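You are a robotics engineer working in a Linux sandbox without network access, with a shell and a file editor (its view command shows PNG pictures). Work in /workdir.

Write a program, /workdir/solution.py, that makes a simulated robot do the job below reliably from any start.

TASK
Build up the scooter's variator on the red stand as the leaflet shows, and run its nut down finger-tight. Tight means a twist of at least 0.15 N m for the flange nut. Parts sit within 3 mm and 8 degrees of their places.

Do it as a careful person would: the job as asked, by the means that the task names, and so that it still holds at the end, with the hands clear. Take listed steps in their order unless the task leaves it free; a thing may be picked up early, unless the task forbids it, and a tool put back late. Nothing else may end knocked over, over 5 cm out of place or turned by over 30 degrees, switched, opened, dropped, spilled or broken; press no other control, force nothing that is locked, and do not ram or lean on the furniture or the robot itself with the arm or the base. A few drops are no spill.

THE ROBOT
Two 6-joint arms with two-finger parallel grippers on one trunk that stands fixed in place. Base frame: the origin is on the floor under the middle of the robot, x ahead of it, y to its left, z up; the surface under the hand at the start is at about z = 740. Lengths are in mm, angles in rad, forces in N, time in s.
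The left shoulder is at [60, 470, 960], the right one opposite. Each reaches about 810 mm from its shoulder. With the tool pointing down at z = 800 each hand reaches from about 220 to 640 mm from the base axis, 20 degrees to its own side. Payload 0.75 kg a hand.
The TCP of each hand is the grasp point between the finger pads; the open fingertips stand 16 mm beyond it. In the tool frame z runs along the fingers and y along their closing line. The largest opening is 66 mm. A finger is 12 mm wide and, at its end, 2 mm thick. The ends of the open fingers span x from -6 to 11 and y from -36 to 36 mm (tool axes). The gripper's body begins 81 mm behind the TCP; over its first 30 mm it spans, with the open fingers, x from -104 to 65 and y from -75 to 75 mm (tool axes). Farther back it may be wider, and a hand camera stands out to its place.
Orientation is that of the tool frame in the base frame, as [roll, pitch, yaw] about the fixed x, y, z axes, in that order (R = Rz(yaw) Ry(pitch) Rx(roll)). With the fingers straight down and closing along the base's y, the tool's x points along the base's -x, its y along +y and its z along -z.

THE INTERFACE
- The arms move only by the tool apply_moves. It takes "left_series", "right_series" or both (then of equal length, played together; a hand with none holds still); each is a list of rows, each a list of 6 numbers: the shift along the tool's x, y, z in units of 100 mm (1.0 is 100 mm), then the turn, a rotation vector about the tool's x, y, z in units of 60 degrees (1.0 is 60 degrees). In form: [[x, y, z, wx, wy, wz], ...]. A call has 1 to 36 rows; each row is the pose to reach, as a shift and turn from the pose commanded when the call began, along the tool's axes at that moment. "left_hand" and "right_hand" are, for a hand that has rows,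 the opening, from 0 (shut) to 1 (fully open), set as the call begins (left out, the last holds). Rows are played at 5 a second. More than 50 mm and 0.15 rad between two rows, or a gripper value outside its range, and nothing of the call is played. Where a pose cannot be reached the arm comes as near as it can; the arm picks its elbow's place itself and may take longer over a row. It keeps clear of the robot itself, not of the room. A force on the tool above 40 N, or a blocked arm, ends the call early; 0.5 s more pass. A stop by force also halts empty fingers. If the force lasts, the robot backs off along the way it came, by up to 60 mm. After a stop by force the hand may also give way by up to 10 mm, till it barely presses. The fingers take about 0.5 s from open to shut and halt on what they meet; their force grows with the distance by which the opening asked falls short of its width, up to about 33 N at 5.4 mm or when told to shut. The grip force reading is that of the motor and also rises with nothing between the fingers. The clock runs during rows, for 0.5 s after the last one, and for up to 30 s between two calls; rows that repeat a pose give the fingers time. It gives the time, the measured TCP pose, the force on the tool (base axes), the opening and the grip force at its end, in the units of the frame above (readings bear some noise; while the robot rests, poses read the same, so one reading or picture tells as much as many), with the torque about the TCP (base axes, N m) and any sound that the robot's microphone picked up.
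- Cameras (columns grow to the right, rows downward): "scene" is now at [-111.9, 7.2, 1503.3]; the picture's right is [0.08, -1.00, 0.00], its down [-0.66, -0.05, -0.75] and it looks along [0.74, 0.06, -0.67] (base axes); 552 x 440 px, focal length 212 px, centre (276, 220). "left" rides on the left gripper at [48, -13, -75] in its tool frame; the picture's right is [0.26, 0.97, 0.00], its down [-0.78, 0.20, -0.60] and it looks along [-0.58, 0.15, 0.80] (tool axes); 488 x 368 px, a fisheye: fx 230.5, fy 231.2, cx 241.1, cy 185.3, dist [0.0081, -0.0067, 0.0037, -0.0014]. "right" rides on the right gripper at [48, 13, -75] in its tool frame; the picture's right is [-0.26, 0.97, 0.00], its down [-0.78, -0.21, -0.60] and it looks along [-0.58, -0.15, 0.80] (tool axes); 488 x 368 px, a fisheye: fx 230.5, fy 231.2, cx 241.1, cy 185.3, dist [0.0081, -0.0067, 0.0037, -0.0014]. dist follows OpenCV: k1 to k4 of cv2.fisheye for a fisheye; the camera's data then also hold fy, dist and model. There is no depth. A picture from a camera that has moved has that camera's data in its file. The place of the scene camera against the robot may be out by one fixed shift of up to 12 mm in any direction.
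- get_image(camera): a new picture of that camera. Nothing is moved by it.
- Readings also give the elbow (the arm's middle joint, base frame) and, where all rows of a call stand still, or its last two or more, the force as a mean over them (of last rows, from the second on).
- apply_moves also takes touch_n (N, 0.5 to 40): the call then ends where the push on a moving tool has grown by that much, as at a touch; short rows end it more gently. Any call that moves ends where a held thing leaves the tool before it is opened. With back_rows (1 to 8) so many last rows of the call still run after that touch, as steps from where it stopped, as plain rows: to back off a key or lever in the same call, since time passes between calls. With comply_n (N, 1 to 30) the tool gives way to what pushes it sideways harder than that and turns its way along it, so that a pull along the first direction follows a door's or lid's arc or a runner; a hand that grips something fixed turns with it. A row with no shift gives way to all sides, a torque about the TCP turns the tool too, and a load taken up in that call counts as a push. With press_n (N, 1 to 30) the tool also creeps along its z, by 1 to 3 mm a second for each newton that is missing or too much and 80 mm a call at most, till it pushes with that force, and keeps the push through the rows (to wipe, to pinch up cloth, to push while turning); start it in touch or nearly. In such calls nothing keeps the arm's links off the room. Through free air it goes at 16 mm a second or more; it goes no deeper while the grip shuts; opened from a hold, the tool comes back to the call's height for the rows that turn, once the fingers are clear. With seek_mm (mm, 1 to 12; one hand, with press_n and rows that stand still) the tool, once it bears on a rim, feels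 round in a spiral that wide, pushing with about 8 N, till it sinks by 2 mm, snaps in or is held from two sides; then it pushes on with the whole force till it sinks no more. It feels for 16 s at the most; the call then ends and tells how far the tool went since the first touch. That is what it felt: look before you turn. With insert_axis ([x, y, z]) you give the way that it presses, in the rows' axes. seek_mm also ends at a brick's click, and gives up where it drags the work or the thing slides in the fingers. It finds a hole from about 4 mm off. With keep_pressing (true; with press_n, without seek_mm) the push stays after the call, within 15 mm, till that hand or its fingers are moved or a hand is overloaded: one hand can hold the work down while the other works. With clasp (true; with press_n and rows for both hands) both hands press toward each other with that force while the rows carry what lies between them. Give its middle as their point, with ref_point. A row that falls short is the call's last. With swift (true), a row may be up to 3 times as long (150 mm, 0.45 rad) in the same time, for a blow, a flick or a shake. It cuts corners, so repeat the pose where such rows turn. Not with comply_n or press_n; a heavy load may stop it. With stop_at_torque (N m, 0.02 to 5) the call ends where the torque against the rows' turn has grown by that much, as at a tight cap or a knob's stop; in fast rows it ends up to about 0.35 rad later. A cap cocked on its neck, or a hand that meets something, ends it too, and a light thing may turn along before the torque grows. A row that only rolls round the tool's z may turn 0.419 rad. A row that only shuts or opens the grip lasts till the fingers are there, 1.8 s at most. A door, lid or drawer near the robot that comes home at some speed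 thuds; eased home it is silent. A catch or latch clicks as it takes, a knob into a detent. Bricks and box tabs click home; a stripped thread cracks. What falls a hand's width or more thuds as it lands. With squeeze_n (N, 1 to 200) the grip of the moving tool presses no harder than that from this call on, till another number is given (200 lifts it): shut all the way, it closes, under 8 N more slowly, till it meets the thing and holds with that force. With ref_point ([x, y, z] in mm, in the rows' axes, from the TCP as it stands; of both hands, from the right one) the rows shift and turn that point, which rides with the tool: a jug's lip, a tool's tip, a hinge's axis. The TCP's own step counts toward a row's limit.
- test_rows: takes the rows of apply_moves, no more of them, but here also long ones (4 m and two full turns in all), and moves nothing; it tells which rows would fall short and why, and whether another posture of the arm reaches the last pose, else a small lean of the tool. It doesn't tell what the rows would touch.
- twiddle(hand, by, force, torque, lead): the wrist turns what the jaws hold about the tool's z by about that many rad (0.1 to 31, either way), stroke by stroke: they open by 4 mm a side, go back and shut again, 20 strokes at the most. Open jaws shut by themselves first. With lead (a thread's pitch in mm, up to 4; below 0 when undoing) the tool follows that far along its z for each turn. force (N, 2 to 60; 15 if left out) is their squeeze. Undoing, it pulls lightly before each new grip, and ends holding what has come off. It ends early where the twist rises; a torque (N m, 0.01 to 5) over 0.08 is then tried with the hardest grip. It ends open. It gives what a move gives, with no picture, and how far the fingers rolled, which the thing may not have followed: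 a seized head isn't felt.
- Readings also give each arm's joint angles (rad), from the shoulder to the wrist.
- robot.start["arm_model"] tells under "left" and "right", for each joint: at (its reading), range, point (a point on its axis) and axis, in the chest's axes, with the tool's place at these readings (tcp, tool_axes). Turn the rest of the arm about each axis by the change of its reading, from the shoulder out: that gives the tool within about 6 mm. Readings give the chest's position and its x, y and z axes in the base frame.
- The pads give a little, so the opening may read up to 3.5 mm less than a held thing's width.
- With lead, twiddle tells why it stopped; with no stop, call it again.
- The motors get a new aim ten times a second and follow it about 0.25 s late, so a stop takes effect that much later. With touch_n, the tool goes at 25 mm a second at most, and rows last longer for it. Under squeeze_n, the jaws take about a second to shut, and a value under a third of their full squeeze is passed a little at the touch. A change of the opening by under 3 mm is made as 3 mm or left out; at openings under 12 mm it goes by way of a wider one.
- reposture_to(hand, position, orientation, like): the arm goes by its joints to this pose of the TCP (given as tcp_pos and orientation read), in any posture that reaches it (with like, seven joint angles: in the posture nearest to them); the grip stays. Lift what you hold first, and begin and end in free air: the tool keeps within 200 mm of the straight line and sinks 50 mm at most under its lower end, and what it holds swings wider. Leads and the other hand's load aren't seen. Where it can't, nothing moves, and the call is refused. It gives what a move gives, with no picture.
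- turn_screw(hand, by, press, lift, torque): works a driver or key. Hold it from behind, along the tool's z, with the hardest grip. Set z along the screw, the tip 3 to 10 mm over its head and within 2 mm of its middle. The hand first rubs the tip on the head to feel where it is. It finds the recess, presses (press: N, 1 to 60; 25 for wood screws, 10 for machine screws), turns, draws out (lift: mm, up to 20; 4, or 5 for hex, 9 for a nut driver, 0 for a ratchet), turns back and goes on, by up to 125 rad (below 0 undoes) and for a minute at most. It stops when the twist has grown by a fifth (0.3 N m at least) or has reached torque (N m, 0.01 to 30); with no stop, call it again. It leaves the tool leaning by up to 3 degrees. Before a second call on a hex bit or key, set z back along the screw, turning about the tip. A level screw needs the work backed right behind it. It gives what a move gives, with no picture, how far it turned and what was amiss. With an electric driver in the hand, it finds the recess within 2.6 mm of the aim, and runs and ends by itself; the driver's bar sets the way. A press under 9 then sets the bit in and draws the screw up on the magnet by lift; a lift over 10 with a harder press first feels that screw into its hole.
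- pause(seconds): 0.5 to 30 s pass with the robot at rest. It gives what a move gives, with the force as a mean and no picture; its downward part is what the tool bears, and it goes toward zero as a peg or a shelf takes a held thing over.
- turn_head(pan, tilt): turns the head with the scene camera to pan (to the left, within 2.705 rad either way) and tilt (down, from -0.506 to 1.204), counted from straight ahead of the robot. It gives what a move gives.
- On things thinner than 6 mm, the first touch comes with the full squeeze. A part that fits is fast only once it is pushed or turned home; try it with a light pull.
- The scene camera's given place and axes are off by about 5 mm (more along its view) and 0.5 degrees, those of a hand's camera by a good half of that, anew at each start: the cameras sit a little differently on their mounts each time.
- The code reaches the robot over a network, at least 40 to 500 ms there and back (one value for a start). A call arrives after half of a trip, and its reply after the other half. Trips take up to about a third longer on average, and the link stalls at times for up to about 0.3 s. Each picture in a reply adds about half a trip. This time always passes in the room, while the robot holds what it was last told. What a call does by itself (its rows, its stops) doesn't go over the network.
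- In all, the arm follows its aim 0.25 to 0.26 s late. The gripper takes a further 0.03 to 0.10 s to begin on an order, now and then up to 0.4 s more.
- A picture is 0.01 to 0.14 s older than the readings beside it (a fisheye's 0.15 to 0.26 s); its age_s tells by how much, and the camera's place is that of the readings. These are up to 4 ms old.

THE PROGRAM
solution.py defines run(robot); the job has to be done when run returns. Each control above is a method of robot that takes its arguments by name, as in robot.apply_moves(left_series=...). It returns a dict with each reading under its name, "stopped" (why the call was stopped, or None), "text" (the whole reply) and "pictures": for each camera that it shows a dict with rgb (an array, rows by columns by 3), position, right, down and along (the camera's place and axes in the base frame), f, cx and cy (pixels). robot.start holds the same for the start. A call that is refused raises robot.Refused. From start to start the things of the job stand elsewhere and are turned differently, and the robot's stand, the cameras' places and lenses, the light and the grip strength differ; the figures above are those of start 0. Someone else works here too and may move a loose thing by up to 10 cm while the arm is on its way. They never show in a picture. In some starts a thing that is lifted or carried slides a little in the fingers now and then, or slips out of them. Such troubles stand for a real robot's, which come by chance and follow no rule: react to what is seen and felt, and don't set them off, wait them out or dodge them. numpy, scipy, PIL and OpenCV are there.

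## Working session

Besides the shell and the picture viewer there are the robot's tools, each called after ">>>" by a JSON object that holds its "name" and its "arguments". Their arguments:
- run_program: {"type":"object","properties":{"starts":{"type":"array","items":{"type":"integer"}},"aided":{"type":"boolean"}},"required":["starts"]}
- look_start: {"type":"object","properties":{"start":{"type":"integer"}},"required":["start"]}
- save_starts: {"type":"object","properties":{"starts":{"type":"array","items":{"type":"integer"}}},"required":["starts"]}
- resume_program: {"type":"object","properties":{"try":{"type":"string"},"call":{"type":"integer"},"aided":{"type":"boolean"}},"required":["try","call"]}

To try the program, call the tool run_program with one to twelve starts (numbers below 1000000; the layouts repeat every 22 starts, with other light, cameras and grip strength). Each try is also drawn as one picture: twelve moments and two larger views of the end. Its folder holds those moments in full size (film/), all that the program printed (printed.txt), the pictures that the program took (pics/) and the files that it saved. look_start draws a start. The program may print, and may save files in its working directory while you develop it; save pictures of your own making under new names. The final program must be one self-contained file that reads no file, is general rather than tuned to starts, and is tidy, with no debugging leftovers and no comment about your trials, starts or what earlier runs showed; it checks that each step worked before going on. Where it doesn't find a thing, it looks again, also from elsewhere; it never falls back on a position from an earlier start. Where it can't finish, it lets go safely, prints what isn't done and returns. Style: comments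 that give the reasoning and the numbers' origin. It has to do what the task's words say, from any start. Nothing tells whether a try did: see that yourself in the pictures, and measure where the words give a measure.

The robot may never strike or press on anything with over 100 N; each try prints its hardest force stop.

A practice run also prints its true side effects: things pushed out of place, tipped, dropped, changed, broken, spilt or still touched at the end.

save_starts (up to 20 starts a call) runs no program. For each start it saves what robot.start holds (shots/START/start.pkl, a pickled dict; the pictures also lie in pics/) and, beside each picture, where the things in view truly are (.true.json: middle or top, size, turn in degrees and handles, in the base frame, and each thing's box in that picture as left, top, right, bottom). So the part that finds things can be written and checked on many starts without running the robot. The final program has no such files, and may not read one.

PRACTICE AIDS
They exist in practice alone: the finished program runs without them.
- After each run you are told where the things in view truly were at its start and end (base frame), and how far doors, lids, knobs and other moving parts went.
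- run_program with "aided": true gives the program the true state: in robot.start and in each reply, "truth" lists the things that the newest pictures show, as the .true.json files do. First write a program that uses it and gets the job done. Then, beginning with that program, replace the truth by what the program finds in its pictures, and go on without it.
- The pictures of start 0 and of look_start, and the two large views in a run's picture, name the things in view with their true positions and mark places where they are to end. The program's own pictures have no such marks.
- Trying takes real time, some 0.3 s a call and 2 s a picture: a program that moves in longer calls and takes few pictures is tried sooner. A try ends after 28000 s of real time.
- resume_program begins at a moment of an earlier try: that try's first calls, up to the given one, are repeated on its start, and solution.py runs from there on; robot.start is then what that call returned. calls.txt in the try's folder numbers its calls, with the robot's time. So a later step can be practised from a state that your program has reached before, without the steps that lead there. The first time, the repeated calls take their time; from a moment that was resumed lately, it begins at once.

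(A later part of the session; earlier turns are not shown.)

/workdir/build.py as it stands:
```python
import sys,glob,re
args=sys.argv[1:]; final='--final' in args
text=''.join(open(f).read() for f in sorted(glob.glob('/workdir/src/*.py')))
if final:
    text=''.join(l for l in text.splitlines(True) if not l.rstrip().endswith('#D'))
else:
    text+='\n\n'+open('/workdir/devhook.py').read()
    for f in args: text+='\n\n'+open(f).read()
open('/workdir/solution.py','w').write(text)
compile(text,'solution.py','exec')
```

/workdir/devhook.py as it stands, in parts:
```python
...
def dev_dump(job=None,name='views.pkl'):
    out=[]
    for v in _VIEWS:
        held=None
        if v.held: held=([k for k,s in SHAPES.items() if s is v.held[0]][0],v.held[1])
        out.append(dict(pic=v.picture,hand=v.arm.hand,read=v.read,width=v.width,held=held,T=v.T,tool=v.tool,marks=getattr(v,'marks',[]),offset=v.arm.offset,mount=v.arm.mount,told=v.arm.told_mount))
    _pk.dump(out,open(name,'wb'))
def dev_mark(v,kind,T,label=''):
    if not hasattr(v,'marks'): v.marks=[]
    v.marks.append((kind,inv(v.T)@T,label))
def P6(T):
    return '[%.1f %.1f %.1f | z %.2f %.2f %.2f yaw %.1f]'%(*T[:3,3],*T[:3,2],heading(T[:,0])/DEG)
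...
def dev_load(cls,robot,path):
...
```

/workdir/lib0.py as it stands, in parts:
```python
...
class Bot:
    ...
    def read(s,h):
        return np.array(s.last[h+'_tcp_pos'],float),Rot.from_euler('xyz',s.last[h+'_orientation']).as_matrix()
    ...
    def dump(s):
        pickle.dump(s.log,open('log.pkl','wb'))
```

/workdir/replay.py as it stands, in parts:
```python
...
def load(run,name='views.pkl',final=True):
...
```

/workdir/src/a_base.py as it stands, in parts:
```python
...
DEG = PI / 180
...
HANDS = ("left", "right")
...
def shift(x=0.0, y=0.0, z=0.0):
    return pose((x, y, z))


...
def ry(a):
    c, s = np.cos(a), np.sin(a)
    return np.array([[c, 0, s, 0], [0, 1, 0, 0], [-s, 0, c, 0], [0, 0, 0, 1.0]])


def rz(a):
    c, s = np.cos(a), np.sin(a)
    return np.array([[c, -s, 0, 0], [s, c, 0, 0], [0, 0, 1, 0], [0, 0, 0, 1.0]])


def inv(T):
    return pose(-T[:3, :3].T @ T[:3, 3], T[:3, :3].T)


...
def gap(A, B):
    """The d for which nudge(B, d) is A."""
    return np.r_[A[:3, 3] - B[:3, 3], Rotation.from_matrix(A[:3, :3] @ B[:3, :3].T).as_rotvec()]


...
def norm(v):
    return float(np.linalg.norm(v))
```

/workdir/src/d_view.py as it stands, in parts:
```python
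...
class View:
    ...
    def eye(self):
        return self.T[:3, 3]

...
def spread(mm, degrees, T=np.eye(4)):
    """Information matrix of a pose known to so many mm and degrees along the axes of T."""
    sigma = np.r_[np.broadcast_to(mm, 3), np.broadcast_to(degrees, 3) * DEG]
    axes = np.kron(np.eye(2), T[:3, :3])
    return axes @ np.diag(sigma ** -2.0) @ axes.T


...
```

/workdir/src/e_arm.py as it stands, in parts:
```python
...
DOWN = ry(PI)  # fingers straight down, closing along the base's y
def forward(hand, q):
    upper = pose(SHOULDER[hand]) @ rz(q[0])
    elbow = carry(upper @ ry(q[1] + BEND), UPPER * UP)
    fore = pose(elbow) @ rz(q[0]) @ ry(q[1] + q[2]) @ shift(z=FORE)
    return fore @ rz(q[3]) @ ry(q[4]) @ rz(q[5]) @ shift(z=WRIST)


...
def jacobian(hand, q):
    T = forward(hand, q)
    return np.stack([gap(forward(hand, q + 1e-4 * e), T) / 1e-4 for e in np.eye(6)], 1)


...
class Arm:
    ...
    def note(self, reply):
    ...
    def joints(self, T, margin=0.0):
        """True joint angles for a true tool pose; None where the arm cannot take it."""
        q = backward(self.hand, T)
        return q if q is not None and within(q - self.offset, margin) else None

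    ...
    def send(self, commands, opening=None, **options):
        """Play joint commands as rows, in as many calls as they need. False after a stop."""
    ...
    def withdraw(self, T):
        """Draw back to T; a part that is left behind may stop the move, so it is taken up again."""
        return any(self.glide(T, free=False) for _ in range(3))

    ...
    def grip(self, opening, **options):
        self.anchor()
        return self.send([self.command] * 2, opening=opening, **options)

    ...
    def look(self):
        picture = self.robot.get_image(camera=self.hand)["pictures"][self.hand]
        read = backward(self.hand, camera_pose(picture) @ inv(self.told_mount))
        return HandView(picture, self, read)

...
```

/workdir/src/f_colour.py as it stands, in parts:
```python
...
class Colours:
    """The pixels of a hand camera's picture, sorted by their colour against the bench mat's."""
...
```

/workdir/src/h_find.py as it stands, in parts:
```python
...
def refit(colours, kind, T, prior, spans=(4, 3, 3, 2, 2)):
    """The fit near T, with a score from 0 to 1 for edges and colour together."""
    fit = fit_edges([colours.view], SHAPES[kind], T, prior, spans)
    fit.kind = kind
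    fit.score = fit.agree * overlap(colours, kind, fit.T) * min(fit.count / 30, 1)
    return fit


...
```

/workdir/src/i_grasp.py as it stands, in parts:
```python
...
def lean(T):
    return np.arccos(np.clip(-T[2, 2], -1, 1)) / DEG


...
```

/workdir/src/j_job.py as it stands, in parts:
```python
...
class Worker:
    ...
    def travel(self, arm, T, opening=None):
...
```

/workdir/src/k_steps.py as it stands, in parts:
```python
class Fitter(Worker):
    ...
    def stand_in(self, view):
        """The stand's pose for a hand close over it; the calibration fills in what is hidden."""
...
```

```bash
cd /workdir && head -32 runs/017_start22/printed.txt | cut -c1-220
```

```text
down [ 1.1  0.1 17.6] lean 0.9 q5 -1.75 t 708 F [4.1, 7.0, 16.0] M [-0.17, 0.18, -0.01] w 17.9 []
turn [ 1.8  2.5 10.2] lean 1.5 q5 -0.35 t 712 F [1.9, 3.1, 3.0] M [0.01, 0.14, 0.01] w 18.2 []
turn [1.8 2.6 8.1] lean 1.5 q5 1.04 t 715 F [-1.0, -1.6, 7.6] M [-0.14, -0.08, 0.04] w 17.9 []
turn [2.1 2.9 7.6] lean 1.6 q5 2.45 t 719 F [3.9, 4.3, 9.9] M [-0.19, 0.21, 0.03] w 17.9 []
open [1.6 2.2 4.3] lean 1.3 q5 2.45 t 721 F [0.2, 0.0, 3.3] M [-0.02, 0.0, 0.04] w 34.1 []
  stand in 0 right 0.85 216 (3.1 -1.1 -0.3 | 0.1 -0.2 -0.1)
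   nut 0.37 [0.2 0.2 80.4 | z 0.01 0.02 1.00 yaw -1.7] in tool [0.8 0.5 9.1 | z 0.04 0.02 -1.00 yaw 60.1]
   at (0.0 -0.1 0.2 | -0.0 0.0 0.1)
shut [2.3 2.5 8.7] lean 0.4 q5 -2.79 t 735 F [-0.6, 1.9, -4.6] M [0.19, -0.08, 0.0] w 17.9 []
CHECKPOINT stroke0 call 403
turned True [2.2 2.7 8.7] lean 0.2 q5 2.87 t 749 F [-5.4, -6.3, -7.8] M [0.19, -0.22, 0.11] w 17.9 []
open [4.1 2.3 9.6] lean 0.3 q5 2.87 t 750 F [-2.4, -2.8, -4.7] M [0.24, -0.13, -0.03] w 34.1 []
  stand in 1 right 0.86 255 (3.2 -2.3 0.1 | 0.1 -0.3 -0.0)
   nut 0.65 [0.1 0.1 78.9 | z 0.02 -0.00 1.00 yaw 34.1] in tool [0.1 -2.2 15.9 | z 0.02 0.01 -1.00 yaw -0.6]
   at (-0.6 -0.7 -0.2 | -0.0 -0.1 0.2)
shut [1.9 1.5 7.4] lean 0.6 q5 -2.38 t 762 F [3.2, 5.7, -1.4] M [0.09, 0.02, 0.01] w 17.9 []
CHECKPOINT stroke1 call 411
turned True [1.7 1.3 6.7] lean 0.5 q5 2.87 t 774 F [0.6, 2.4, -5.4] M [0.03, -0.07, 0.05] w 17.9 []
open [1.7 1.1 6.9] lean 0.5 q5 2.87 t 775 F [3.1, 5.7, -4.0] M [0.2, -0.17, 0.02] w 34.1 []
  stand in 2 right 0.87 236 (3.1 -3.2 -0.2 | 0.1 -0.4 -0.0)
   nut 0.64 [0.3 0.1 78.0 | z 0.02 -0.02 1.00 yaw 32.7] in tool [0.8 0.0 14.1 | z 0.01 0.03 -1.00 yaw 1.2]
   at (0.2 -0.8 -0.9 | -0.2 0.0 -0.0)
shut [2.5 0.5 5. ] lean 0.4 q5 -2.35 t 787 F [-0.8, -2.7, 2.8] M [0.23, 0.0, -0.02] w 17.9 []
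CHECKPOINT stroke2 call 419
turned True [2.2 1.  3.7] lean 0.3 q5 2.87 t 799 F [4.5, 7.1, 3.8] M [-0.18, 0.23, 0.01] w 17.9 []
open [2.4 1.1 3.8] lean 0.4 q5 2.87 t 801 F [-3.7, -7.2, -1.1] M [0.28, -0.13, 0.0] w 34.1 []
  stand in 3 right 0.88 233 (2.9 -4.4 -0.2 | 0.1 -0.3 0.0)
   nut 0.66 [-0.0 0.1 76.6 | z 0.02 -0.02 1.00 yaw 35.0] in tool [-0.7 -0.4 12.5 | z 0.01 0.03 -1.00 yaw -0.8]
   at (-0.5 0.4 0.2 | 0.1 -0.0 0.0)
shut [ 2.4 -0.1  4.9] lean 0.6 q5 -2.39 t 814 F [1.0, 1.2, -4.7] M [0.2, -0.09, 0.01] w 17.9 []
CHECKPOINT stroke3 call 428
turned True [ 1.7 -0.   5.1] lean 0.4 q5 2.87 t 826 F [1.8, 4.5, -6.7] M [-0.16, 0.12, 0.04] w 17.9 []
```

View /workdir/runs/017_start22/film.png

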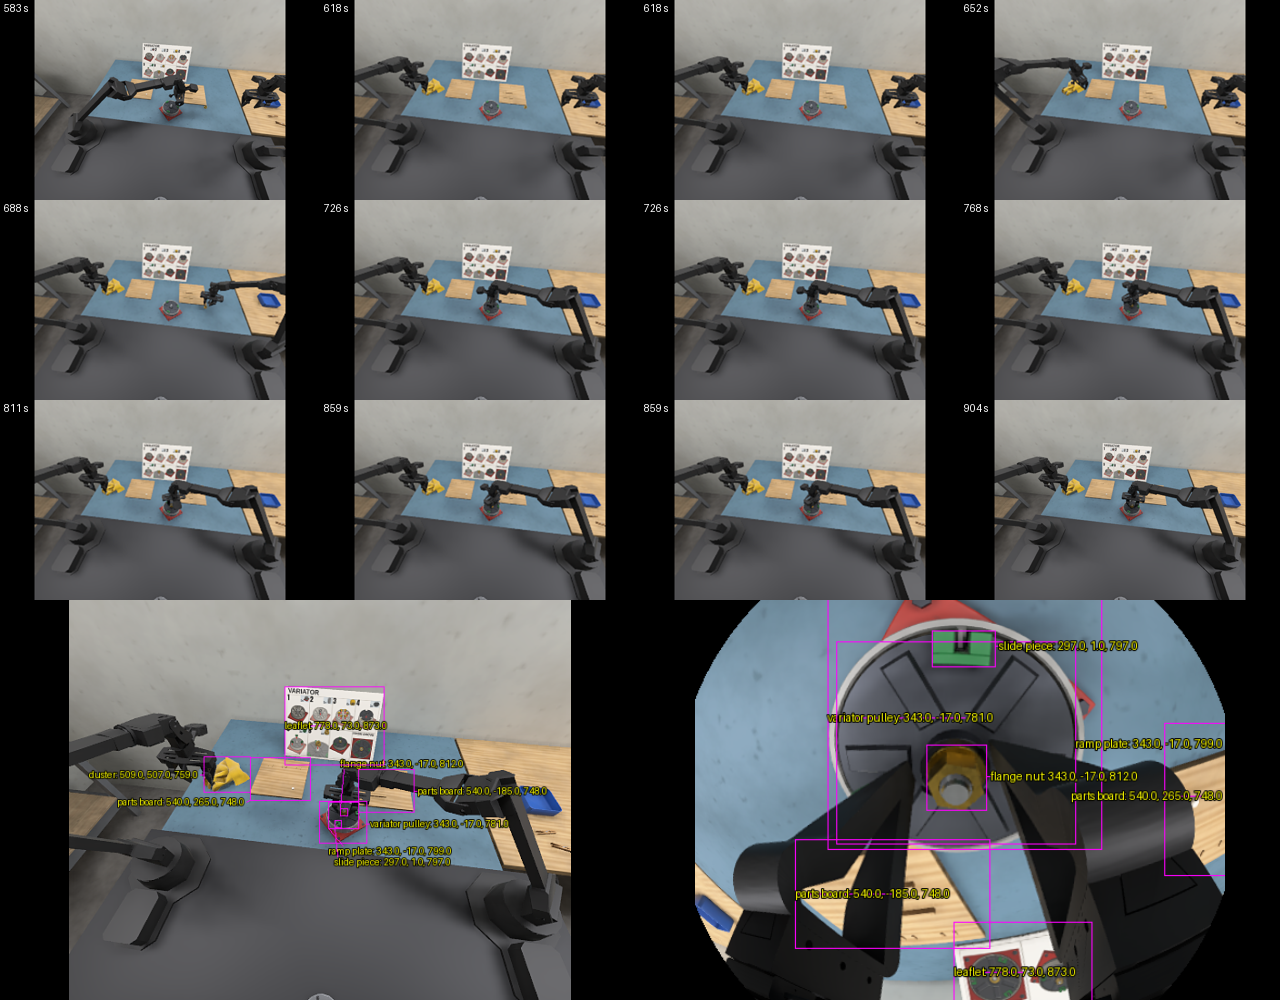

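```bash
cd /workdir && cat > exp/e9.py <<'EOF'
def brief(r,hand):
    return 't %.0f F %s M %s w %.1f'%(r['t'],r[hand+'_wrist_force'],r[hand+'_torque'],r[hand+'_width'])
def roll(arm,by,step,hold=0,**o):
    n=int(np.ceil(abs(by)/step)); c=[arm.command+np.eye(6)[5]*by*(i+1)/n for i in range(n)]
    return arm.send(c+c[-1:]*hold,**o)
def run(robot):
    import traceback
    w=dev_load(Fitter,robot,'/workdir/runs/017_start22/stroke6.ck'); robot=w.robot
    arm=w.arms[HANDS.index(w.extra['hand'])]; T=w.extra['T']
    def st(l): print(l,(arm.tool-T)[:3,3],'lean %.1f q5 %.3f cmd %.3f'%(lean(arm.tool),arm.read[5],arm.command[5]),brief(arm.reply,arm.hand))
    def nut():
        v=arm.look(); S=w.stand_in(v); c=Colours(v)
        f=max((refit(c,'nut',S@shift(z=z)@rz(a*DEG),spread((0.4,0.4,3),(1,1,10))) for z in range(70,92,3) for a in (0,20,40)),key=lambda f:f.score)
        dev_mark(v,'nut',f.T); print('   nut %.2f'%f.score,P6(inv(S)@f.T),'in tool',P6(inv(v.tool)@f.T))
        return S,f.T
    try:
        ok=roll(arm,2.85-arm.read[5],0.1,stop_at_torque=0.12); st('turned %s'%ok)
        for k in range(14):
            roll(arm,0.025,0.0125,hold=3); st('more')
            if abs(arm.reply[arm.hand+'_torque'][2])>0.42: break
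        arm.command_known=False; arm.grip(34); nut()
        arm.withdraw(shift(z=40)@arm.tool)
        log=[]; rng=np.random.default_rng(1)
        for arm,P in ((w.arms[1],shift(345,-15,860)@DOWN),(w.arms[1],shift(600,-200,830)@rz(0.4)@ry(-0.5)@DOWN),(w.arms[0],shift(345,-15,860)@rz(-1)@DOWN)):
            w.travel(arm,P)
            for k in range(8):
                Q=shift(*rng.normal(0,3,3))@P; q=arm.joints(Q); errs=[]
                for it in range(5):
                    need=q-arm.q; way=(need<0).astype(int); moving=np.abs(need)>6e-4
                    c0,r0=arm.command.copy(),arm.read.copy()
                    aim=np.where(moving,q-arm.offset-arm.lag[way,range(6)],arm.command)
                    arm.send([(c0+aim)/2,aim,aim])
                    for j in np.flatnonzero(moving): arm.lag[way[j],j]=arm.read[j]-arm.command[j]
                    log.append((arm.hand,c0,r0,arm.command.copy(),arm.read.copy(),need))
                    errs.append(norm(gap(Q,arm.tool)[:3]))
                print(np.round(errs,2).tolist())
        _pk.dump(log,open('log.pkl','wb'))
    except Exception: traceback.print_exc()
    dev_dump()
EOF
python3 build.py exp/e9.py
```

```text
(no output)
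```

>>> {"name": "resume_program", "arguments": {"try": "017_start22", "call": 451}}

```text
start 22: the program ran to its end; ended at 1100 s after 144 calls; force stops 0; side effects: none; picture: runs/018_start22/film.png
truly, at the start (base frame, mm): variator pulley middle [459.0, 47.0, 781.0], turned 33.0 degrees; steel boss middle [611.0, 372.0, 768.0], turned 84.0 degrees; ramp plate middle [465.0, -132.0, 761.0], turned 72.0 degrees; roller weight middle [667.0, 304.0, 750.0], turned -38.0 degrees; roller weight middle [647.0, -162.0, 759.0], turned -118.0 degrees; roller weight middle [572.0, 357.0, 759.0], turned 140.0 degrees; roller weight middle [485.0, -241.0, 759.0], turned 159.0 degrees; roller weight middle [547.0, 168.0, 759.0], turned -88.0 degrees; roller weight middle [563.0, -128.0, 759.0], turned 19.0 degrees; slide piece middle [439.0, 194.0, 758.0], turned 127.0 degrees; slide piece middle [546.0, 206.0, 758.0], turned -161.0 degrees; slide piece middle [481.0, 294.0, 758.0], turned 1.0 degrees; flange nut middle [412.0, -284.0, 746.0], turned 170.0 degrees; parts board middle [540.0, -185.0, 748.0], turned -90.0 degrees; parts board middle [540.0, 265.0, 748.0], turned -90.0 degrees; leaflet middle [778.0, 73.0, 873.0], turned -90.0 degrees
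truly, at the end (base frame, mm): variator pulley middle [343.0, -17.0, 781.0], turned 40.0 degrees; ramp plate middle [343.0, -17.0, 799.0], turned 158.0 degrees; slide piece middle [297.0, 1.0, 797.0], turned 159.0 degrees; slide piece middle [351.0, -66.0, 797.0], turned -81.0 degrees; slide piece middle [382.0, 14.0, 797.0], turned 39.0 degrees; flange nut middle [343.0, -17.0, 812.0], turned -122.0 degrees; parts board middle [540.0, -185.0, 748.0], turned -90.0 degrees; parts board middle [540.0, 265.0, 748.0], turned -90.0 degrees; leaflet middle [778.0, 73.0, 873.0], turned -90.0 degrees
nded pose is now the measured one
turned False [ 0.4 -1.4  0.7] lean 0.5 q5 0.918 cmd 0.918 t 902 F [-3.6, -5.2, -0.1] M [0.1, 0.0, -0.1] w 18.1
more [ 0.4 -1.4  0.7] lean 0.5 q5 0.916 cmd 0.943 t 904 F [0.2, -0.5, 0.0] M [0.12, -0.06, 0.11] w 17.9
more [ 0.4 -1.4  0.6] lean 0.5 q5 0.936 cmd 0.968 t 906 F [4.0, 5.6, 2.2] M [-0.39, 0.17, 0.24] w 17.9
more [ 0.4 -1.4  0.7] lean 0.6 q5 0.954 cmd 0.993 t 908 F [6.5, 11.5, 4.5] M [-0.46, 0.21, 0.24] w 18.1
more [ 0.4 -1.4  0.5] lean 0.6 q5 0.977 cmd 1.018 t 909 F [6.6, 10.6, 4.5] M [-0.46, 0.2, 0.25] w 18.1
more [ 0.6 -1.3  0.5] lean 0.6 q5 1.007 cmd 1.043 t 911 F [-4.4, -8.4, 0.7] M [0.3, -0.14, 0.28] w 18.2
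more [ 0.6 -1.3  0.4] lean 0.7 q5 1.027 cmd 1.068 t 912 F [6.5, 10.8, 3.5] M [-0.39, 0.22, 0.33] w 18.2
more [ 0.5 -1.3  0.4] lean 0.6 q5 1.050 cmd 1.093 t 914 F [-1.3, -0.6, -0.4] M [0.23, -0.06, 0.3] w 18.3
more [ 0.5 -1.2  0.5] lean 0.7 q5 1.069 cmd 1.118 t 916 F [5.7, 10.2, 4.7] M [-0.39, 0.17, 0.35] w 18.3
more [ 0.3 -1.2  0.5] lean 0.6 q5 1.101 cmd 1.143 t 918 F [6.5, 10.8, 4.1] M [-0.31, 0.2, 0.33] w 18.5
more [ 0.1 -1.2  0.4] lean 0.7 q5 1.127 cmd 1.168 t 919 F [-0.8, -1.4, 0.5] M [0.19, -0.06, 0.29] w 18.5
more [-0.4 -1.3  0.5] lean 0.6 q5 1.154 cmd 1.193 t 921 F [-4.5, -5.4, 0.2] M [0.25, -0.09, 0.3] w 18.6
more [-0.6 -1.3  0.6] lean 0.5 q5 1.180 cmd 1.218 t 923 F [-3.8, -6.0, -0.1] M [0.2, -0.02, 0.3] w 18.7
more [-0.7 -1.2  0.6] lean 0.6 q5 1.200 cmd 1.243 t 924 F [3.8, 6.9, 2.3] M [-0.36, 0.11, 0.29] w 18.9
more [-0.9 -1.1  0.6] lean 0.6 q5 1.228 cmd 1.268 t 926 F [2.8, 6.3, 2.1] M [-0.35, 0.08, 0.34] w 18.9
  stand in 0 right 0.87 243 (1.1 -3.4 -0.3 | 0.2 0.0 0.0)
   nut 0.37 [-0.3 0.5 73.4 | z -0.00 0.01 1.00 yaw 18.4] in tool [-2.3 1.4 9.0 | z 0.01 0.01 -1.00 yaw 108.4]
[0.96, 0.37, 0.88, 0.68, 4.13]
[2.64, 1.43, 4.28, 2.13, 1.81]
[2.97, 1.77, 1.85, 1.74, 0.91]
[0.92, 0.86, 0.46, 0.26, 0.36]
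[2.34, 1.64, 2.01, 1.92, 0.78]
[1.14, 0.89, 1.86, 1.38, 3.18]
[1.45, 0.93, 1.46, 1.58, 1.07]
[5.05, 2.23, 1.45, 2.33, 3.26]
[1.38, 1.71, 0.78, 1.45, 0.38]
[0.14, 0.45, 0.66, 2.71, 1.49]
[2.76, 0.86, 1.59, 1.4, 1.19]
[5.17, 2.45, 3.03, 1.87, 1.94]
[2.74, 0.95, 5.05, 1.66, 1.4]
[2.94, 2.02, 2.96, 3.01, 2.18]
[2.7, 0.16, 1.5, 0.93, 1.13]
[0.43, 0.3, 0.8, 2.69, 1.72]
[6.11, 4.89, 3.03, 1.59, 2.58]
[1.23, 0.77, 1.24, 0.76, 1.06]
[1.85, 0.53, 1.59, 0.89, 0.73]
[0.74, 1.32, 1.54, 0.6, 2.54]
[1.62, 2.08, 1.56, 1.62, 1.8]
[1.45, 1.2, 1.07, 1.19, 1.11]
[1.0, 1.67, 1.31, 0.97, 2.11]
[0.74, 2.16, 1.05, 1.27, 2.98]
```

```bash
cd /workdir && python3 -c "
import pickle,numpy as np
np.set_printoptions(suppress=True,linewidth=200,precision=1)
L=pickle.load(open('runs/018_start22/log.pkl','rb'))
f=lambda a:' '.join('%6.1f'%x for x in a*1e3)
print('need | dcmd | dread | lag after')
for i,(h,c0,r0,c1,r1,need) in enumerate(L[:30]):
    print('%2d'%i,f(need[:5]),'|',f((c1-c0)[:5]),'|',f((r1-r0)[:5]),'|',f((r1-c1)[:5]))
    if i%5==4: print()
"
```

```text
need | dcmd | dread | lag after
 0   -0.6   17.4  -27.9    0.0   17.2 |    0.2   12.8  -24.0    0.0   13.9 |   -0.2    8.9  -14.7    0.0    5.8 |    3.0   -2.7   30.5   -0.6  -16.4
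 1   -0.4    8.5  -13.2    0.0   11.4 |    0.0    8.5  -13.2    0.0   11.4 |   -0.4   11.6  -19.0    0.4   16.1 |    2.6    0.3   24.7   -0.2  -11.7
 2   -0.0   -3.0    5.8   -0.3   -4.7 |    0.0  -48.8   27.5    0.0  -17.4 |    0.6   -0.9    4.7   -1.8   -5.0 |    3.2   48.2    1.9   -2.0    0.6
 3   -0.6   -2.2    1.0    1.4    0.3 |   -0.4   -2.2    1.0    0.7    0.0 |   -0.7   -1.7    2.5    1.1   -2.4 |    2.9   48.7    3.3   -1.6   -1.8
 4    0.1   -0.5   -1.4    0.3    2.8 |    0.0    0.0  -22.8    0.0   12.7 |   -0.7    0.8  -16.4    4.1   13.4 |    2.2   49.5    9.7    2.6   -1.1

 5    8.9  -11.4   32.6   -3.8  -18.2 |   13.1  -10.6   39.0   -1.6  -19.9 |    9.7   -8.5   20.7   -5.9  -12.2 |   -1.2   51.6   -8.6   -1.8    6.6
 6   -0.8   -2.9   12.0    2.1   -6.0 |   -4.9   -2.9   12.0    1.9   -6.0 |   -0.0   -7.1   22.9    1.1  -13.8 |    3.7   47.4    2.3   -2.6   -1.3
 7   -0.8    4.2  -11.0    1.0    7.9 |   -0.8   51.3  -18.4    1.0    7.7 |   -2.7   12.5  -12.1    2.6    9.5 |    1.8    8.7    8.6   -0.9    0.6
 8    1.9   -8.3    1.2   -1.6   -1.6 |    4.9  -47.1    7.4   -0.8    0.2 |    0.2   -2.8   -2.5    0.9    4.6 |   -2.9   53.0   -1.3    0.7    5.0
 9    1.7   -5.6    3.7   -2.5   -6.2 |    1.7   -5.6    3.7   -2.5   -6.2 |    3.6   -7.4    0.9   -6.4   -2.3 |   -0.9   51.2   -4.1   -3.2    8.9

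10   -6.5    3.6    0.2    3.9   -3.2 |   -9.3   46.1    0.0    1.7   -3.2 |   -3.2    1.1   12.5    3.6  -13.7 |    5.1    6.1    8.5   -1.2   -1.6
11   -3.3    2.6  -12.3    0.3   10.5 |   -3.3    2.6  -12.4    0.0    8.3 |   -5.1    7.4  -16.5    0.1   16.3 |    3.3   10.9    4.4   -1.1    6.3
12    1.7   -4.8    4.2    0.2   -5.8 |    6.0  -45.1   12.6    0.0    2.2 |   -0.6   -3.8    4.6    1.6    0.2 |   -3.3   52.2   -3.6    0.5    4.4
13    2.3   -1.1   -0.4   -1.4   -6.0 |    2.3   -1.1    0.0    2.2   -6.0 |    2.7   -4.0    5.1   -0.5   -3.7 |   -2.8   49.2    1.4   -2.2    6.6
14   -0.4    3.0   -5.5   -0.9   -2.3 |    0.0   41.3   -8.5   -0.9   -2.3 |    0.5   -0.3   -0.6   -0.0   -9.9 |   -2.3    7.6    9.3   -1.4   -0.9

15   -6.5    2.3   -5.0   -0.9    8.7 |  -12.2    2.3   -5.0   -0.9    1.4 |   -7.1    2.2   -3.4    2.5    2.7 |    2.8    7.5   10.9    2.0    0.4
16    0.6    0.1   -1.6   -3.3    6.0 |    0.0    0.0   -1.6   -3.3    6.0 |   -1.8   -0.5    0.6   -0.9    2.9 |    1.0    7.0   13.0    4.4   -2.7
17    2.4    0.6   -2.2   -2.4    3.1 |    6.2    0.1   -2.2   -2.4    3.1 |    3.1   -0.1    0.0   -6.5    0.8 |   -2.1    6.8   15.2    0.4   -5.0
18   -0.7    0.7   -2.2    4.0    2.3 |   -5.6    0.7   -2.2    5.7    2.3 |    0.2    0.7   -1.4    0.9    1.3 |    3.7    6.8   16.0   -4.4   -6.0
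19   -0.9   -0.0   -0.8    3.1    1.0 |   -0.9    0.0   -0.8    3.1    1.0 |   -0.3    0.5   -0.7    2.2    0.3 |    4.3    7.3   16.1   -5.3   -6.7

20    3.7   -5.6   20.0    0.9  -14.4 |   10.1  -47.6   39.7    0.9  -20.1 |    3.0   -8.6   27.8    7.2  -13.3 |   -2.9   46.2    4.2    1.0    0.1
21    0.8    3.0   -7.8   -6.3   -1.1 |    0.8   42.5  -19.7   -5.7   -1.1 |    3.7   -0.1   -1.5   -7.8   -3.3 |    0.0    3.6   22.4   -1.1   -2.1
22   -2.9    3.1   -6.3    1.5    2.2 |   -7.2    3.1   -6.3   -0.6    6.8 |   -4.6    4.4  -13.1    0.8    5.5 |    2.6    4.9   15.6    0.3   -3.5
23    1.7   -1.3    6.8    0.7   -3.2 |    4.2  -42.6   18.2    0.7   -4.6 |   -0.2   -0.6    1.4   -0.0   -0.8 |   -1.9   46.9   -1.2   -0.4    0.3
24    1.9   -0.7    5.4    0.7   -2.4 |    1.9   -0.7    5.4    0.7   -2.4 |    2.5   -0.9    5.8   -0.3    0.9 |   -1.3   46.8   -0.8   -1.4    3.6

25   -6.3   10.1  -20.9    1.0    7.2 |  -10.2   52.0  -37.3    1.0   14.3 |   -4.6    6.6  -14.7    1.7    2.0 |    4.3    1.4   21.8   -0.6   -8.7
26   -1.8    3.5   -6.2   -0.7    5.2 |   -1.8    3.5   -6.2   -0.3    5.2 |   -2.8    4.7   -9.0   -0.6    5.1 |    3.3    2.5   19.0   -0.9   -8.8
27    1.0   -1.1    2.8   -0.2    0.1 |    5.6  -45.4   22.5    0.0    0.0 |    0.2   -0.8    0.9   -1.4   10.9 |   -2.1   47.1   -2.6   -2.3    2.2
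28    0.8   -0.3    1.9    1.2  -10.8 |    0.8    0.0    1.9   -0.5  -12.3 |    1.1   -0.6    5.5    0.3  -10.7 |   -1.9   46.5    1.1   -1.6    3.7
29   -0.3    0.3   -3.7    1.0   -0.1 |    0.0    0.0  -21.6    1.0    0.0 |   -0.4   -1.6   -9.0    2.1   -1.3 |   -2.3   44.9   13.6   -0.5    2.3
```

```bash
cd /workdir && cat > exp/e10.py <<'EOF'
def run(robot):
    import traceback
    w=dev_load(Fitter,robot,'/workdir/runs/017_start22/stroke6.ck'); robot=w.robot
    arm=w.arms[HANDS.index(w.extra['hand'])]; h=arm.hand
    log=[]
    def rec(tag):
        r=arm.reply; tau=jacobian(h,arm.read).T@np.r_[np.array(r[h+'_wrist_force'])/1000,r[h+'_torque']]
        log.append((tag,arm.command.copy(),arm.read.copy(),tau,r['t']))
    def rep(q):
        T=forward(h,q); arm.command=q
        arm.note(robot.reposture_to(hand=h,position=T[:3,3].tolist(),orientation=Rotation.from_matrix(T[:3,:3]).as_euler('xyz').tolist(),like=arm.reply[h+'_joint angles']))
    try:
        arm.grip(34); arm.withdraw(shift(z=50)@arm.tool); P=shift(345,-15,850)@DOWN; w.travel(arm,P); rec('start')
        for n in 1,3,12:
            for k in range(8): arm.send([arm.command]*n); rec('rows%d'%n)
        for k in range(3): arm.note(robot.pause(seconds=1)); rec('pause')
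        for k in range(8): rep(arm.command); rec('rep')
        rng=np.random.default_rng(2)
        for mode in 'rep','rows','touch':
          for k in range(8):
            up=arm.joints(shift(z=8)@P)-arm.offset; dn=arm.joints(shift(z=-4)@P)-arm.offset
            lag=np.array([[0,2,-2,0,-3,0],[0,48,15,0,3,0]])*1e-3
            for tag,a,b in (('up',up,dn),('dn',dn,up)):
                c=a-lag[(a<b).astype(int),range(6)]
                if mode=='rep': rep(c)
                else: arm.send([arm.command+(c-arm.command)*i/4 for i in (1,2,3,4,4)],**({'touch_n':40} if mode=='touch' else {}))
                rec(mode+tag)
        _pk.dump(log,open('log.pkl','wb'))
    except Exception: traceback.print_exc()
EOF
python3 build.py exp/e10.py
```

```text
(no output)
```

>>> {"name": "resume_program", "arguments": {"try": "017_start22", "call": 451}}

```text
start 22: the program ran to its end; ended at 1040 s after 87 calls; force stops 0; side effects: none; picture: runs/019_start22/film.png
truly, at the start (base frame, mm): variator pulley middle [459.0, 47.0, 781.0], turned 33.0 degrees; steel boss middle [611.0, 372.0, 768.0], turned 84.0 degrees; ramp plate middle [465.0, -132.0, 761.0], turned 72.0 degrees; roller weight middle [667.0, 304.0, 750.0], turned -38.0 degrees; roller weight middle [647.0, -162.0, 759.0], turned -118.0 degrees; roller weight middle [572.0, 357.0, 759.0], turned 140.0 degrees; roller weight middle [485.0, -241.0, 759.0], turned 159.0 degrees; roller weight middle [547.0, 168.0, 759.0], turned -88.0 degrees; roller weight middle [563.0, -128.0, 759.0], turned 19.0 degrees; slide piece middle [439.0, 194.0, 758.0], turned 127.0 degrees; slide piece middle [546.0, 206.0, 758.0], turned -161.0 degrees; slide piece middle [481.0, 294.0, 758.0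], turned 1.0 degrees; flange nut middle [412.0, -284.0, 746.0], turned 170.0 degrees; parts board middle [540.0, -185.0, 748.0], turned -90.0 degrees; parts board middle [540.0, 265.0, 748.0], turned -90.0 degrees; leaflet middle [778.0, 73.0, 873.0], turned -90.0 degrees
truly, at the end (base frame, mm): variator pulley middle [343.0, -17.0, 781.0], turned 40.0 degrees; ramp plate middle [343.0, -17.0, 799.0], turned 159.0 degrees; slide piece middle [297.0, 1.0, 797.0], turned 159.0 degrees; slide piece middle [351.0, -66.0, 797.0], turned -81.0 degrees; slide piece middle [381.0, 14.0, 797.0], turned 39.0 degrees; flange nut middle [343.0, -17.0, 813.0], turned 75.0 degrees; parts board middle [540.0, -185.0, 748.0], turned -90.0 degrees; duster middle [509.0, 507.0, 759.0], its own corners [[434.0, 565.0, 769.0], [487.0, 512.0, 741.0], [467.0, 449.0, 741.0], [581.0, 580.0, 741.0]], 28% lying open; parts board middle [540.0, 265.0, 748.0], turned -90.0 degrees; leaflet middle [778.0, 73.0, 873.0], turned -90.0 degrees
```

```bash
cd /workdir && python3 -c "
import pickle,numpy as np
import solution as S
np.set_printoptions(suppress=True,linewidth=200,precision=2)
L=pickle.load(open('runs/019_start22/log.pkl','rb'))
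f=lambda a:' '.join('%6.1f'%x for x in a)
P0=S.forward('right',L[0][2])
for tag,c,r,tau,t in L[:36]:
    print('%-7s'%tag,'%.1f'%t,f((r-c)[:5]*1e3),'|',f(tau[:5]),'|',f((S.forward('right',r)-P0)[:3,3]))
for tag in 'repup','repdn','rowsup','rowsdn','touchup','touchdn':
    X=np.array([(S.forward('right',r)-P0)[:3,3] for g,c,r,tau,t in L if g==tag]); print(tag,X.mean(0),X.std(0))
"
```

```text
start   902.3   -1.8    4.5    3.1   -0.6   -2.5 |   -0.3   -2.0   -1.7   -0.1   -0.4 |    0.0    0.0    0.0
rows1   903.2   -1.6    4.1    4.8   -0.6   -3.9 |    0.2   -2.1   -1.6    0.1   -0.2 |   -0.2   -0.1   -0.3
rows1   904.1   -1.1    6.5    2.4   -0.0   -1.1 |    0.1   -1.7   -0.9    0.1    0.2 |   -0.6   -0.0   -0.9
rows1   905.0   -1.0    6.2    3.7   -0.0   -2.1 |   -0.0   -1.5   -0.8    0.0    0.1 |   -0.7   -0.1   -1.1
rows1   905.8   -1.0    6.0    5.1   -0.0   -3.3 |   -0.2   -1.0   -0.4   -0.0    0.3 |   -0.8   -0.2   -1.4
rows1   906.7   -1.1    6.1    6.1   -0.0   -4.3 |    0.1   -1.3   -0.6    0.0    0.2 |   -0.8   -0.3   -1.7
rows1   907.6   -0.7    7.6    3.9   -1.2   -2.0 |   -0.1   -1.3   -0.4   -0.0    0.4 |   -0.8   -0.3   -1.9
rows1   908.5   -0.6    7.4    5.3   -1.2   -3.2 |    0.1   -1.0   -0.2    0.0    0.4 |   -0.9   -0.4   -2.2
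rows1   909.4   -0.9    6.4    7.2   -1.2   -4.1 |   -0.2   -1.3   -0.4   -0.0    0.4 |   -0.9   -0.7   -2.2
rows3   910.7   -1.0    7.0    7.1   -0.3   -4.1 |   -0.0   -0.6    0.3   -0.0    0.7 |   -1.0   -0.7   -2.5
rows3   912.0   -1.4    6.9    8.3   -0.3   -5.2 |    0.6   -1.5   -0.5    0.3    0.3 |   -0.9   -0.9   -2.8
rows3   913.2   -1.3    8.2    7.0   -0.1   -3.8 |    0.1   -0.8    0.1    0.1    0.5 |   -1.0   -0.9   -3.1
rows3   914.5   -1.3    7.9    8.3   -0.1   -4.8 |   -0.1   -0.6    0.4   -0.0    0.7 |   -1.1   -1.0   -3.3
rows3   915.8   -0.9    8.8    7.9   -0.1   -5.3 |    0.3    0.9    2.7    0.2    1.8 |   -1.2   -0.8   -3.7
rows3   917.1   -0.9    9.0    8.0   -0.1   -5.6 |   -0.2    0.8    2.8    0.0    2.0 |   -1.2   -0.8   -3.8
rows3   918.4   -1.0    9.6    7.1   -0.1   -5.3 |   -0.2    1.0    2.5   -0.0    1.6 |   -1.1   -0.7   -3.9
rows3   919.6   -1.0    9.7    7.3   -0.1   -5.6 |    0.2   -0.1    1.7    0.1    1.4 |   -1.1   -0.7   -4.0
rows12  922.7   -0.7   10.8    5.6   -1.2   -3.4 |   -0.0   -0.2    1.3    0.1    1.1 |   -1.1   -0.8   -4.1
rows12  925.8   -1.1   11.3    5.8   -0.4   -3.4 |   -0.7   -0.2    1.4   -0.2    1.2 |   -1.1   -0.9   -4.4
rows12  928.9   -0.7   13.2    3.9   -1.5   -1.9 |   -0.5    0.2    1.4   -0.1    1.1 |   -1.1   -0.9   -4.9
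rows12  932.0   -0.6   13.2    5.4   -1.5   -3.3 |    0.2   -0.6    0.5    0.1    0.6 |   -1.2   -1.0   -5.3
rows12  935.1   -0.8   13.8    5.4   -1.5   -3.8 |   -0.3   -0.6    0.9   -0.1    0.9 |   -1.1   -1.0   -5.6
rows12  938.2   -0.4   15.1    3.9   -2.7   -2.1 |    0.3   -0.7    0.3    0.1    0.6 |   -1.1   -1.1   -5.9
rows12  941.2   -0.2   14.6    5.6   -2.7   -3.2 |   -0.4    0.0    0.7   -0.1    0.6 |   -1.3   -1.2   -6.1
rows12  944.3   -0.9   15.5    4.9   -0.9   -2.4 |    0.0   -0.1    0.9    0.0    0.8 |   -1.3   -1.3   -6.4
pause   946.1   -0.7   16.3    3.8   -1.5   -1.2 |    0.4   -0.4    0.4    0.2    0.5 |   -1.3   -1.3   -6.5
pause   947.9   -0.9   16.7    3.5   -1.5   -1.3 |    0.4   -0.2    0.4    0.1    0.4 |   -1.2   -1.3   -6.6
pause   949.5   -1.0   16.4    4.3   -1.5   -1.8 |   -0.2    0.1    0.7   -0.1    0.5 |   -1.2   -1.4   -6.7
rep     950.4   -0.8   16.4    4.8   -1.5   -2.2 |   -0.1   -0.7   -0.4   -0.1   -0.1 |   -1.3   -1.4   -6.8
rep     951.3   -0.7   16.3    5.3   -1.5   -2.6 |   -0.3   -0.3   -0.1   -0.1    0.0 |   -1.4   -1.4   -6.9
rep     952.2   -0.5   16.2    5.8   -1.5   -3.1 |   -0.1   -0.8   -0.5   -0.1   -0.1 |   -1.5   -1.4   -7.0
rep     953.0   -0.6   16.0    6.5   -1.5   -3.6 |   -0.3   -0.7   -0.6   -0.1   -0.3 |   -1.5   -1.5   -7.1
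rep     953.9    0.3   17.1    5.6   -2.6   -2.1 |    0.3   -0.8   -0.6    0.1   -0.2 |   -1.8   -1.5   -7.4
rep     954.8    0.4   16.9    6.0   -2.6   -2.2 |   -0.1   -0.6   -0.3   -0.1    0.0 |   -1.9   -1.5   -7.4
rep     955.6    0.6   16.8    6.5   -2.6   -2.6 |    0.1   -0.0   -0.0    0.1    0.0 |   -2.0   -1.5   -7.5
rep     956.5    0.6   16.9    6.6   -2.6   -2.9 |   -0.2   -0.5   -0.2   -0.1    0.0 |   -2.0   -1.5   -7.6
repup [-1.55 -0.08  4.44] [0.25 0.25 0.11]
repdn [-1.77 -1.04 -7.59] [0.21 0.31 0.17]
rowsup [-0.99 -0.25  5.77] [0.26 0.37 0.73]
rowsdn [-1.56 -1.47 -9.31] [0.33 0.36 0.88]
touchup [-0.54  0.5   6.34] [0.22 0.34 0.76]
touchdn [-1.26 -0.91 -8.11] [0.25 0.4  0.69]
```

```bash
cd /workdir && cat > exp/e11.py <<'EOF'
def run(robot):
    import traceback
    w=dev_load(Fitter,robot,'/workdir/runs/017_start22/stroke6.ck'); robot=w.robot
    arm=w.arms[HANDS.index(w.extra['hand'])]
    def rep(q):
        h=arm.hand; T=forward(h,q); arm.command=q
        arm.note(robot.reposture_to(hand=h,position=T[:3,3].tolist(),orientation=Rotation.from_matrix(T[:3,:3]).as_euler('xyz').tolist(),like=arm.reply[h+'_joint angles']))
    try:
        arm.grip(34); arm.withdraw(shift(z=50)@arm.tool)
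        log=[]
        for mode in 'rep','rows':
          rng=np.random.default_rng(1)
          for P in (shift(345,-15,860)@DOWN,shift(600,-200,830)@rz(0.4)@ry(-0.5)@DOWN):
            w.travel(arm,P); E=[]
            for k in range(8):
                Q=shift(*rng.normal(0,3,3))@P; q=arm.joints(Q); errs=[]
                for it in range(4):
                    need=q-arm.q; way=(need<0).astype(int); moving=np.abs(need)>1e-3
                    c0,r0=arm.command.copy(),arm.read.copy()
                    aim=np.where(moving,q-arm.offset-arm.lag[way,range(6)],arm.command)
                    if mode=='rep': rep(aim)
                    else: arm.send([c0+(aim-c0)*i/6 for i in (1,2,3,4,5,6,6)])
                    for j in np.flatnonzero(moving): arm.lag[way[j],j]+=0.6*(arm.read[j]-arm.command[j]-arm.lag[way[j],j])
                    log.append((mode,c0,r0,arm.command.copy(),arm.read.copy(),need,np.array(arm.reply[arm.hand+'_joint angles'])))
                    errs.append(norm(gap(Q,arm.tool)[:3]))
                E.append(errs)
            print(mode,np.round(np.median(E,0),2).tolist(),np.round(np.max(E[2:],0),2).tolist(),(arm.lag*1e3).round().tolist())
        _pk.dump(log,open('log.pkl','wb'))
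    except Exception: traceback.print_exc()
EOF
python3 build.py exp/e11.py
```

```text
(no output)
```

>>> {"name": "resume_program", "arguments": {"try": "017_start22", "call": 451}}

```text
start 22: the program ran to its end; ended at 1105 s after 135 calls; force stops 0; side effects: none; picture: runs/020_start22/film.png
truly, at the start (base frame, mm): variator pulley middle [459.0, 47.0, 781.0], turned 33.0 degrees; steel boss middle [611.0, 372.0, 768.0], turned 84.0 degrees; ramp plate middle [465.0, -132.0, 761.0], turned 72.0 degrees; roller weight middle [667.0, 304.0, 750.0], turned -38.0 degrees; roller weight middle [647.0, -162.0, 759.0], turned -118.0 degrees; roller weight middle [572.0, 357.0, 759.0], turned 140.0 degrees; roller weight middle [485.0, -241.0, 759.0], turned 159.0 degrees; roller weight middle [547.0, 168.0, 759.0], turned -88.0 degrees; roller weight middle [563.0, -128.0, 759.0], turned 19.0 degrees; slide piece middle [439.0, 194.0, 758.0], turned 127.0 degrees; slide piece middle [546.0, 206.0, 758.0], turned -161.0 degrees; slide piece middle [481.0, 294.0, 758.0], turned 1.0 degrees; flange nut middle [412.0, -284.0, 746.0], turned 170.0 degrees; parts board middle [540.0, -185.0, 748.0], turned -90.0 degrees; parts board middle [540.0, 265.0, 748.0], turned -90.0 degrees; leaflet middle [778.0, 73.0, 873.0], turned -90.0 degrees
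truly, at the end (base frame, mm): variator pulley middle [343.0, -17.0, 781.0], turned 40.0 degrees; ramp plate middle [343.0, -17.0, 799.0], turned 159.0 degrees; slide piece middle [297.0, 1.0, 797.0], turned 159.0 degrees; slide piece middle [381.0, 14.0, 797.0], turned 39.0 degrees; flange nut middle [343.0, -17.0, 813.0], turned 75.0 degrees; parts board middle [540.0, -185.0, 748.0], turned -90.0 degrees; duster middle [509.0, 507.0, 759.0], its own corners [[434.0, 565.0, 769.0], [487.0, 512.0, 741.0], [467.0, 449.0, 741.0], [581.0, 580.0, 741.0]], 28% lying open; leaflet middle [778.0, 73.0, 873.0], turned -90.0 degrees; parts board middle [540.0, 265.0, 748.0], turned -90.0 degrees
rep [1.0, 0.93, 0.97, 1.11] [1.78, 1.3, 1.07, 2.77] [[-4.0, 4.0, -3.0, -1.0, -8.0, -5.0], [3.0, 51.0, 20.0, 1.0, 4.0, -1.0]]
rep [0.74, 0.84, 0.79, 1.32] [2.86, 1.67, 3.44, 3.97] [[-4.0, 6.0, -5.0, -4.0, -5.0, -9.0], [3.0, 51.0, 17.0, 5.0, 6.0, 3.0]]
rows [1.0, 0.85, 0.8, 0.85] [2.11, 0.97, 0.84, 3.63] [[-3.0, 5.0, -2.0, 0.0, -5.0, -2.0], [4.0, 48.0, 16.0, 2.0, 2.0, 3.0]]
rows [0.93, 1.0, 1.25, 0.92] [1.27, 1.57, 2.05, 1.61] [[-2.0, 7.0, 3.0, -1.0, 4.0, 2.0], [3.0, 49.0, 12.0, -2.0, 0.0, 3.0]]
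```

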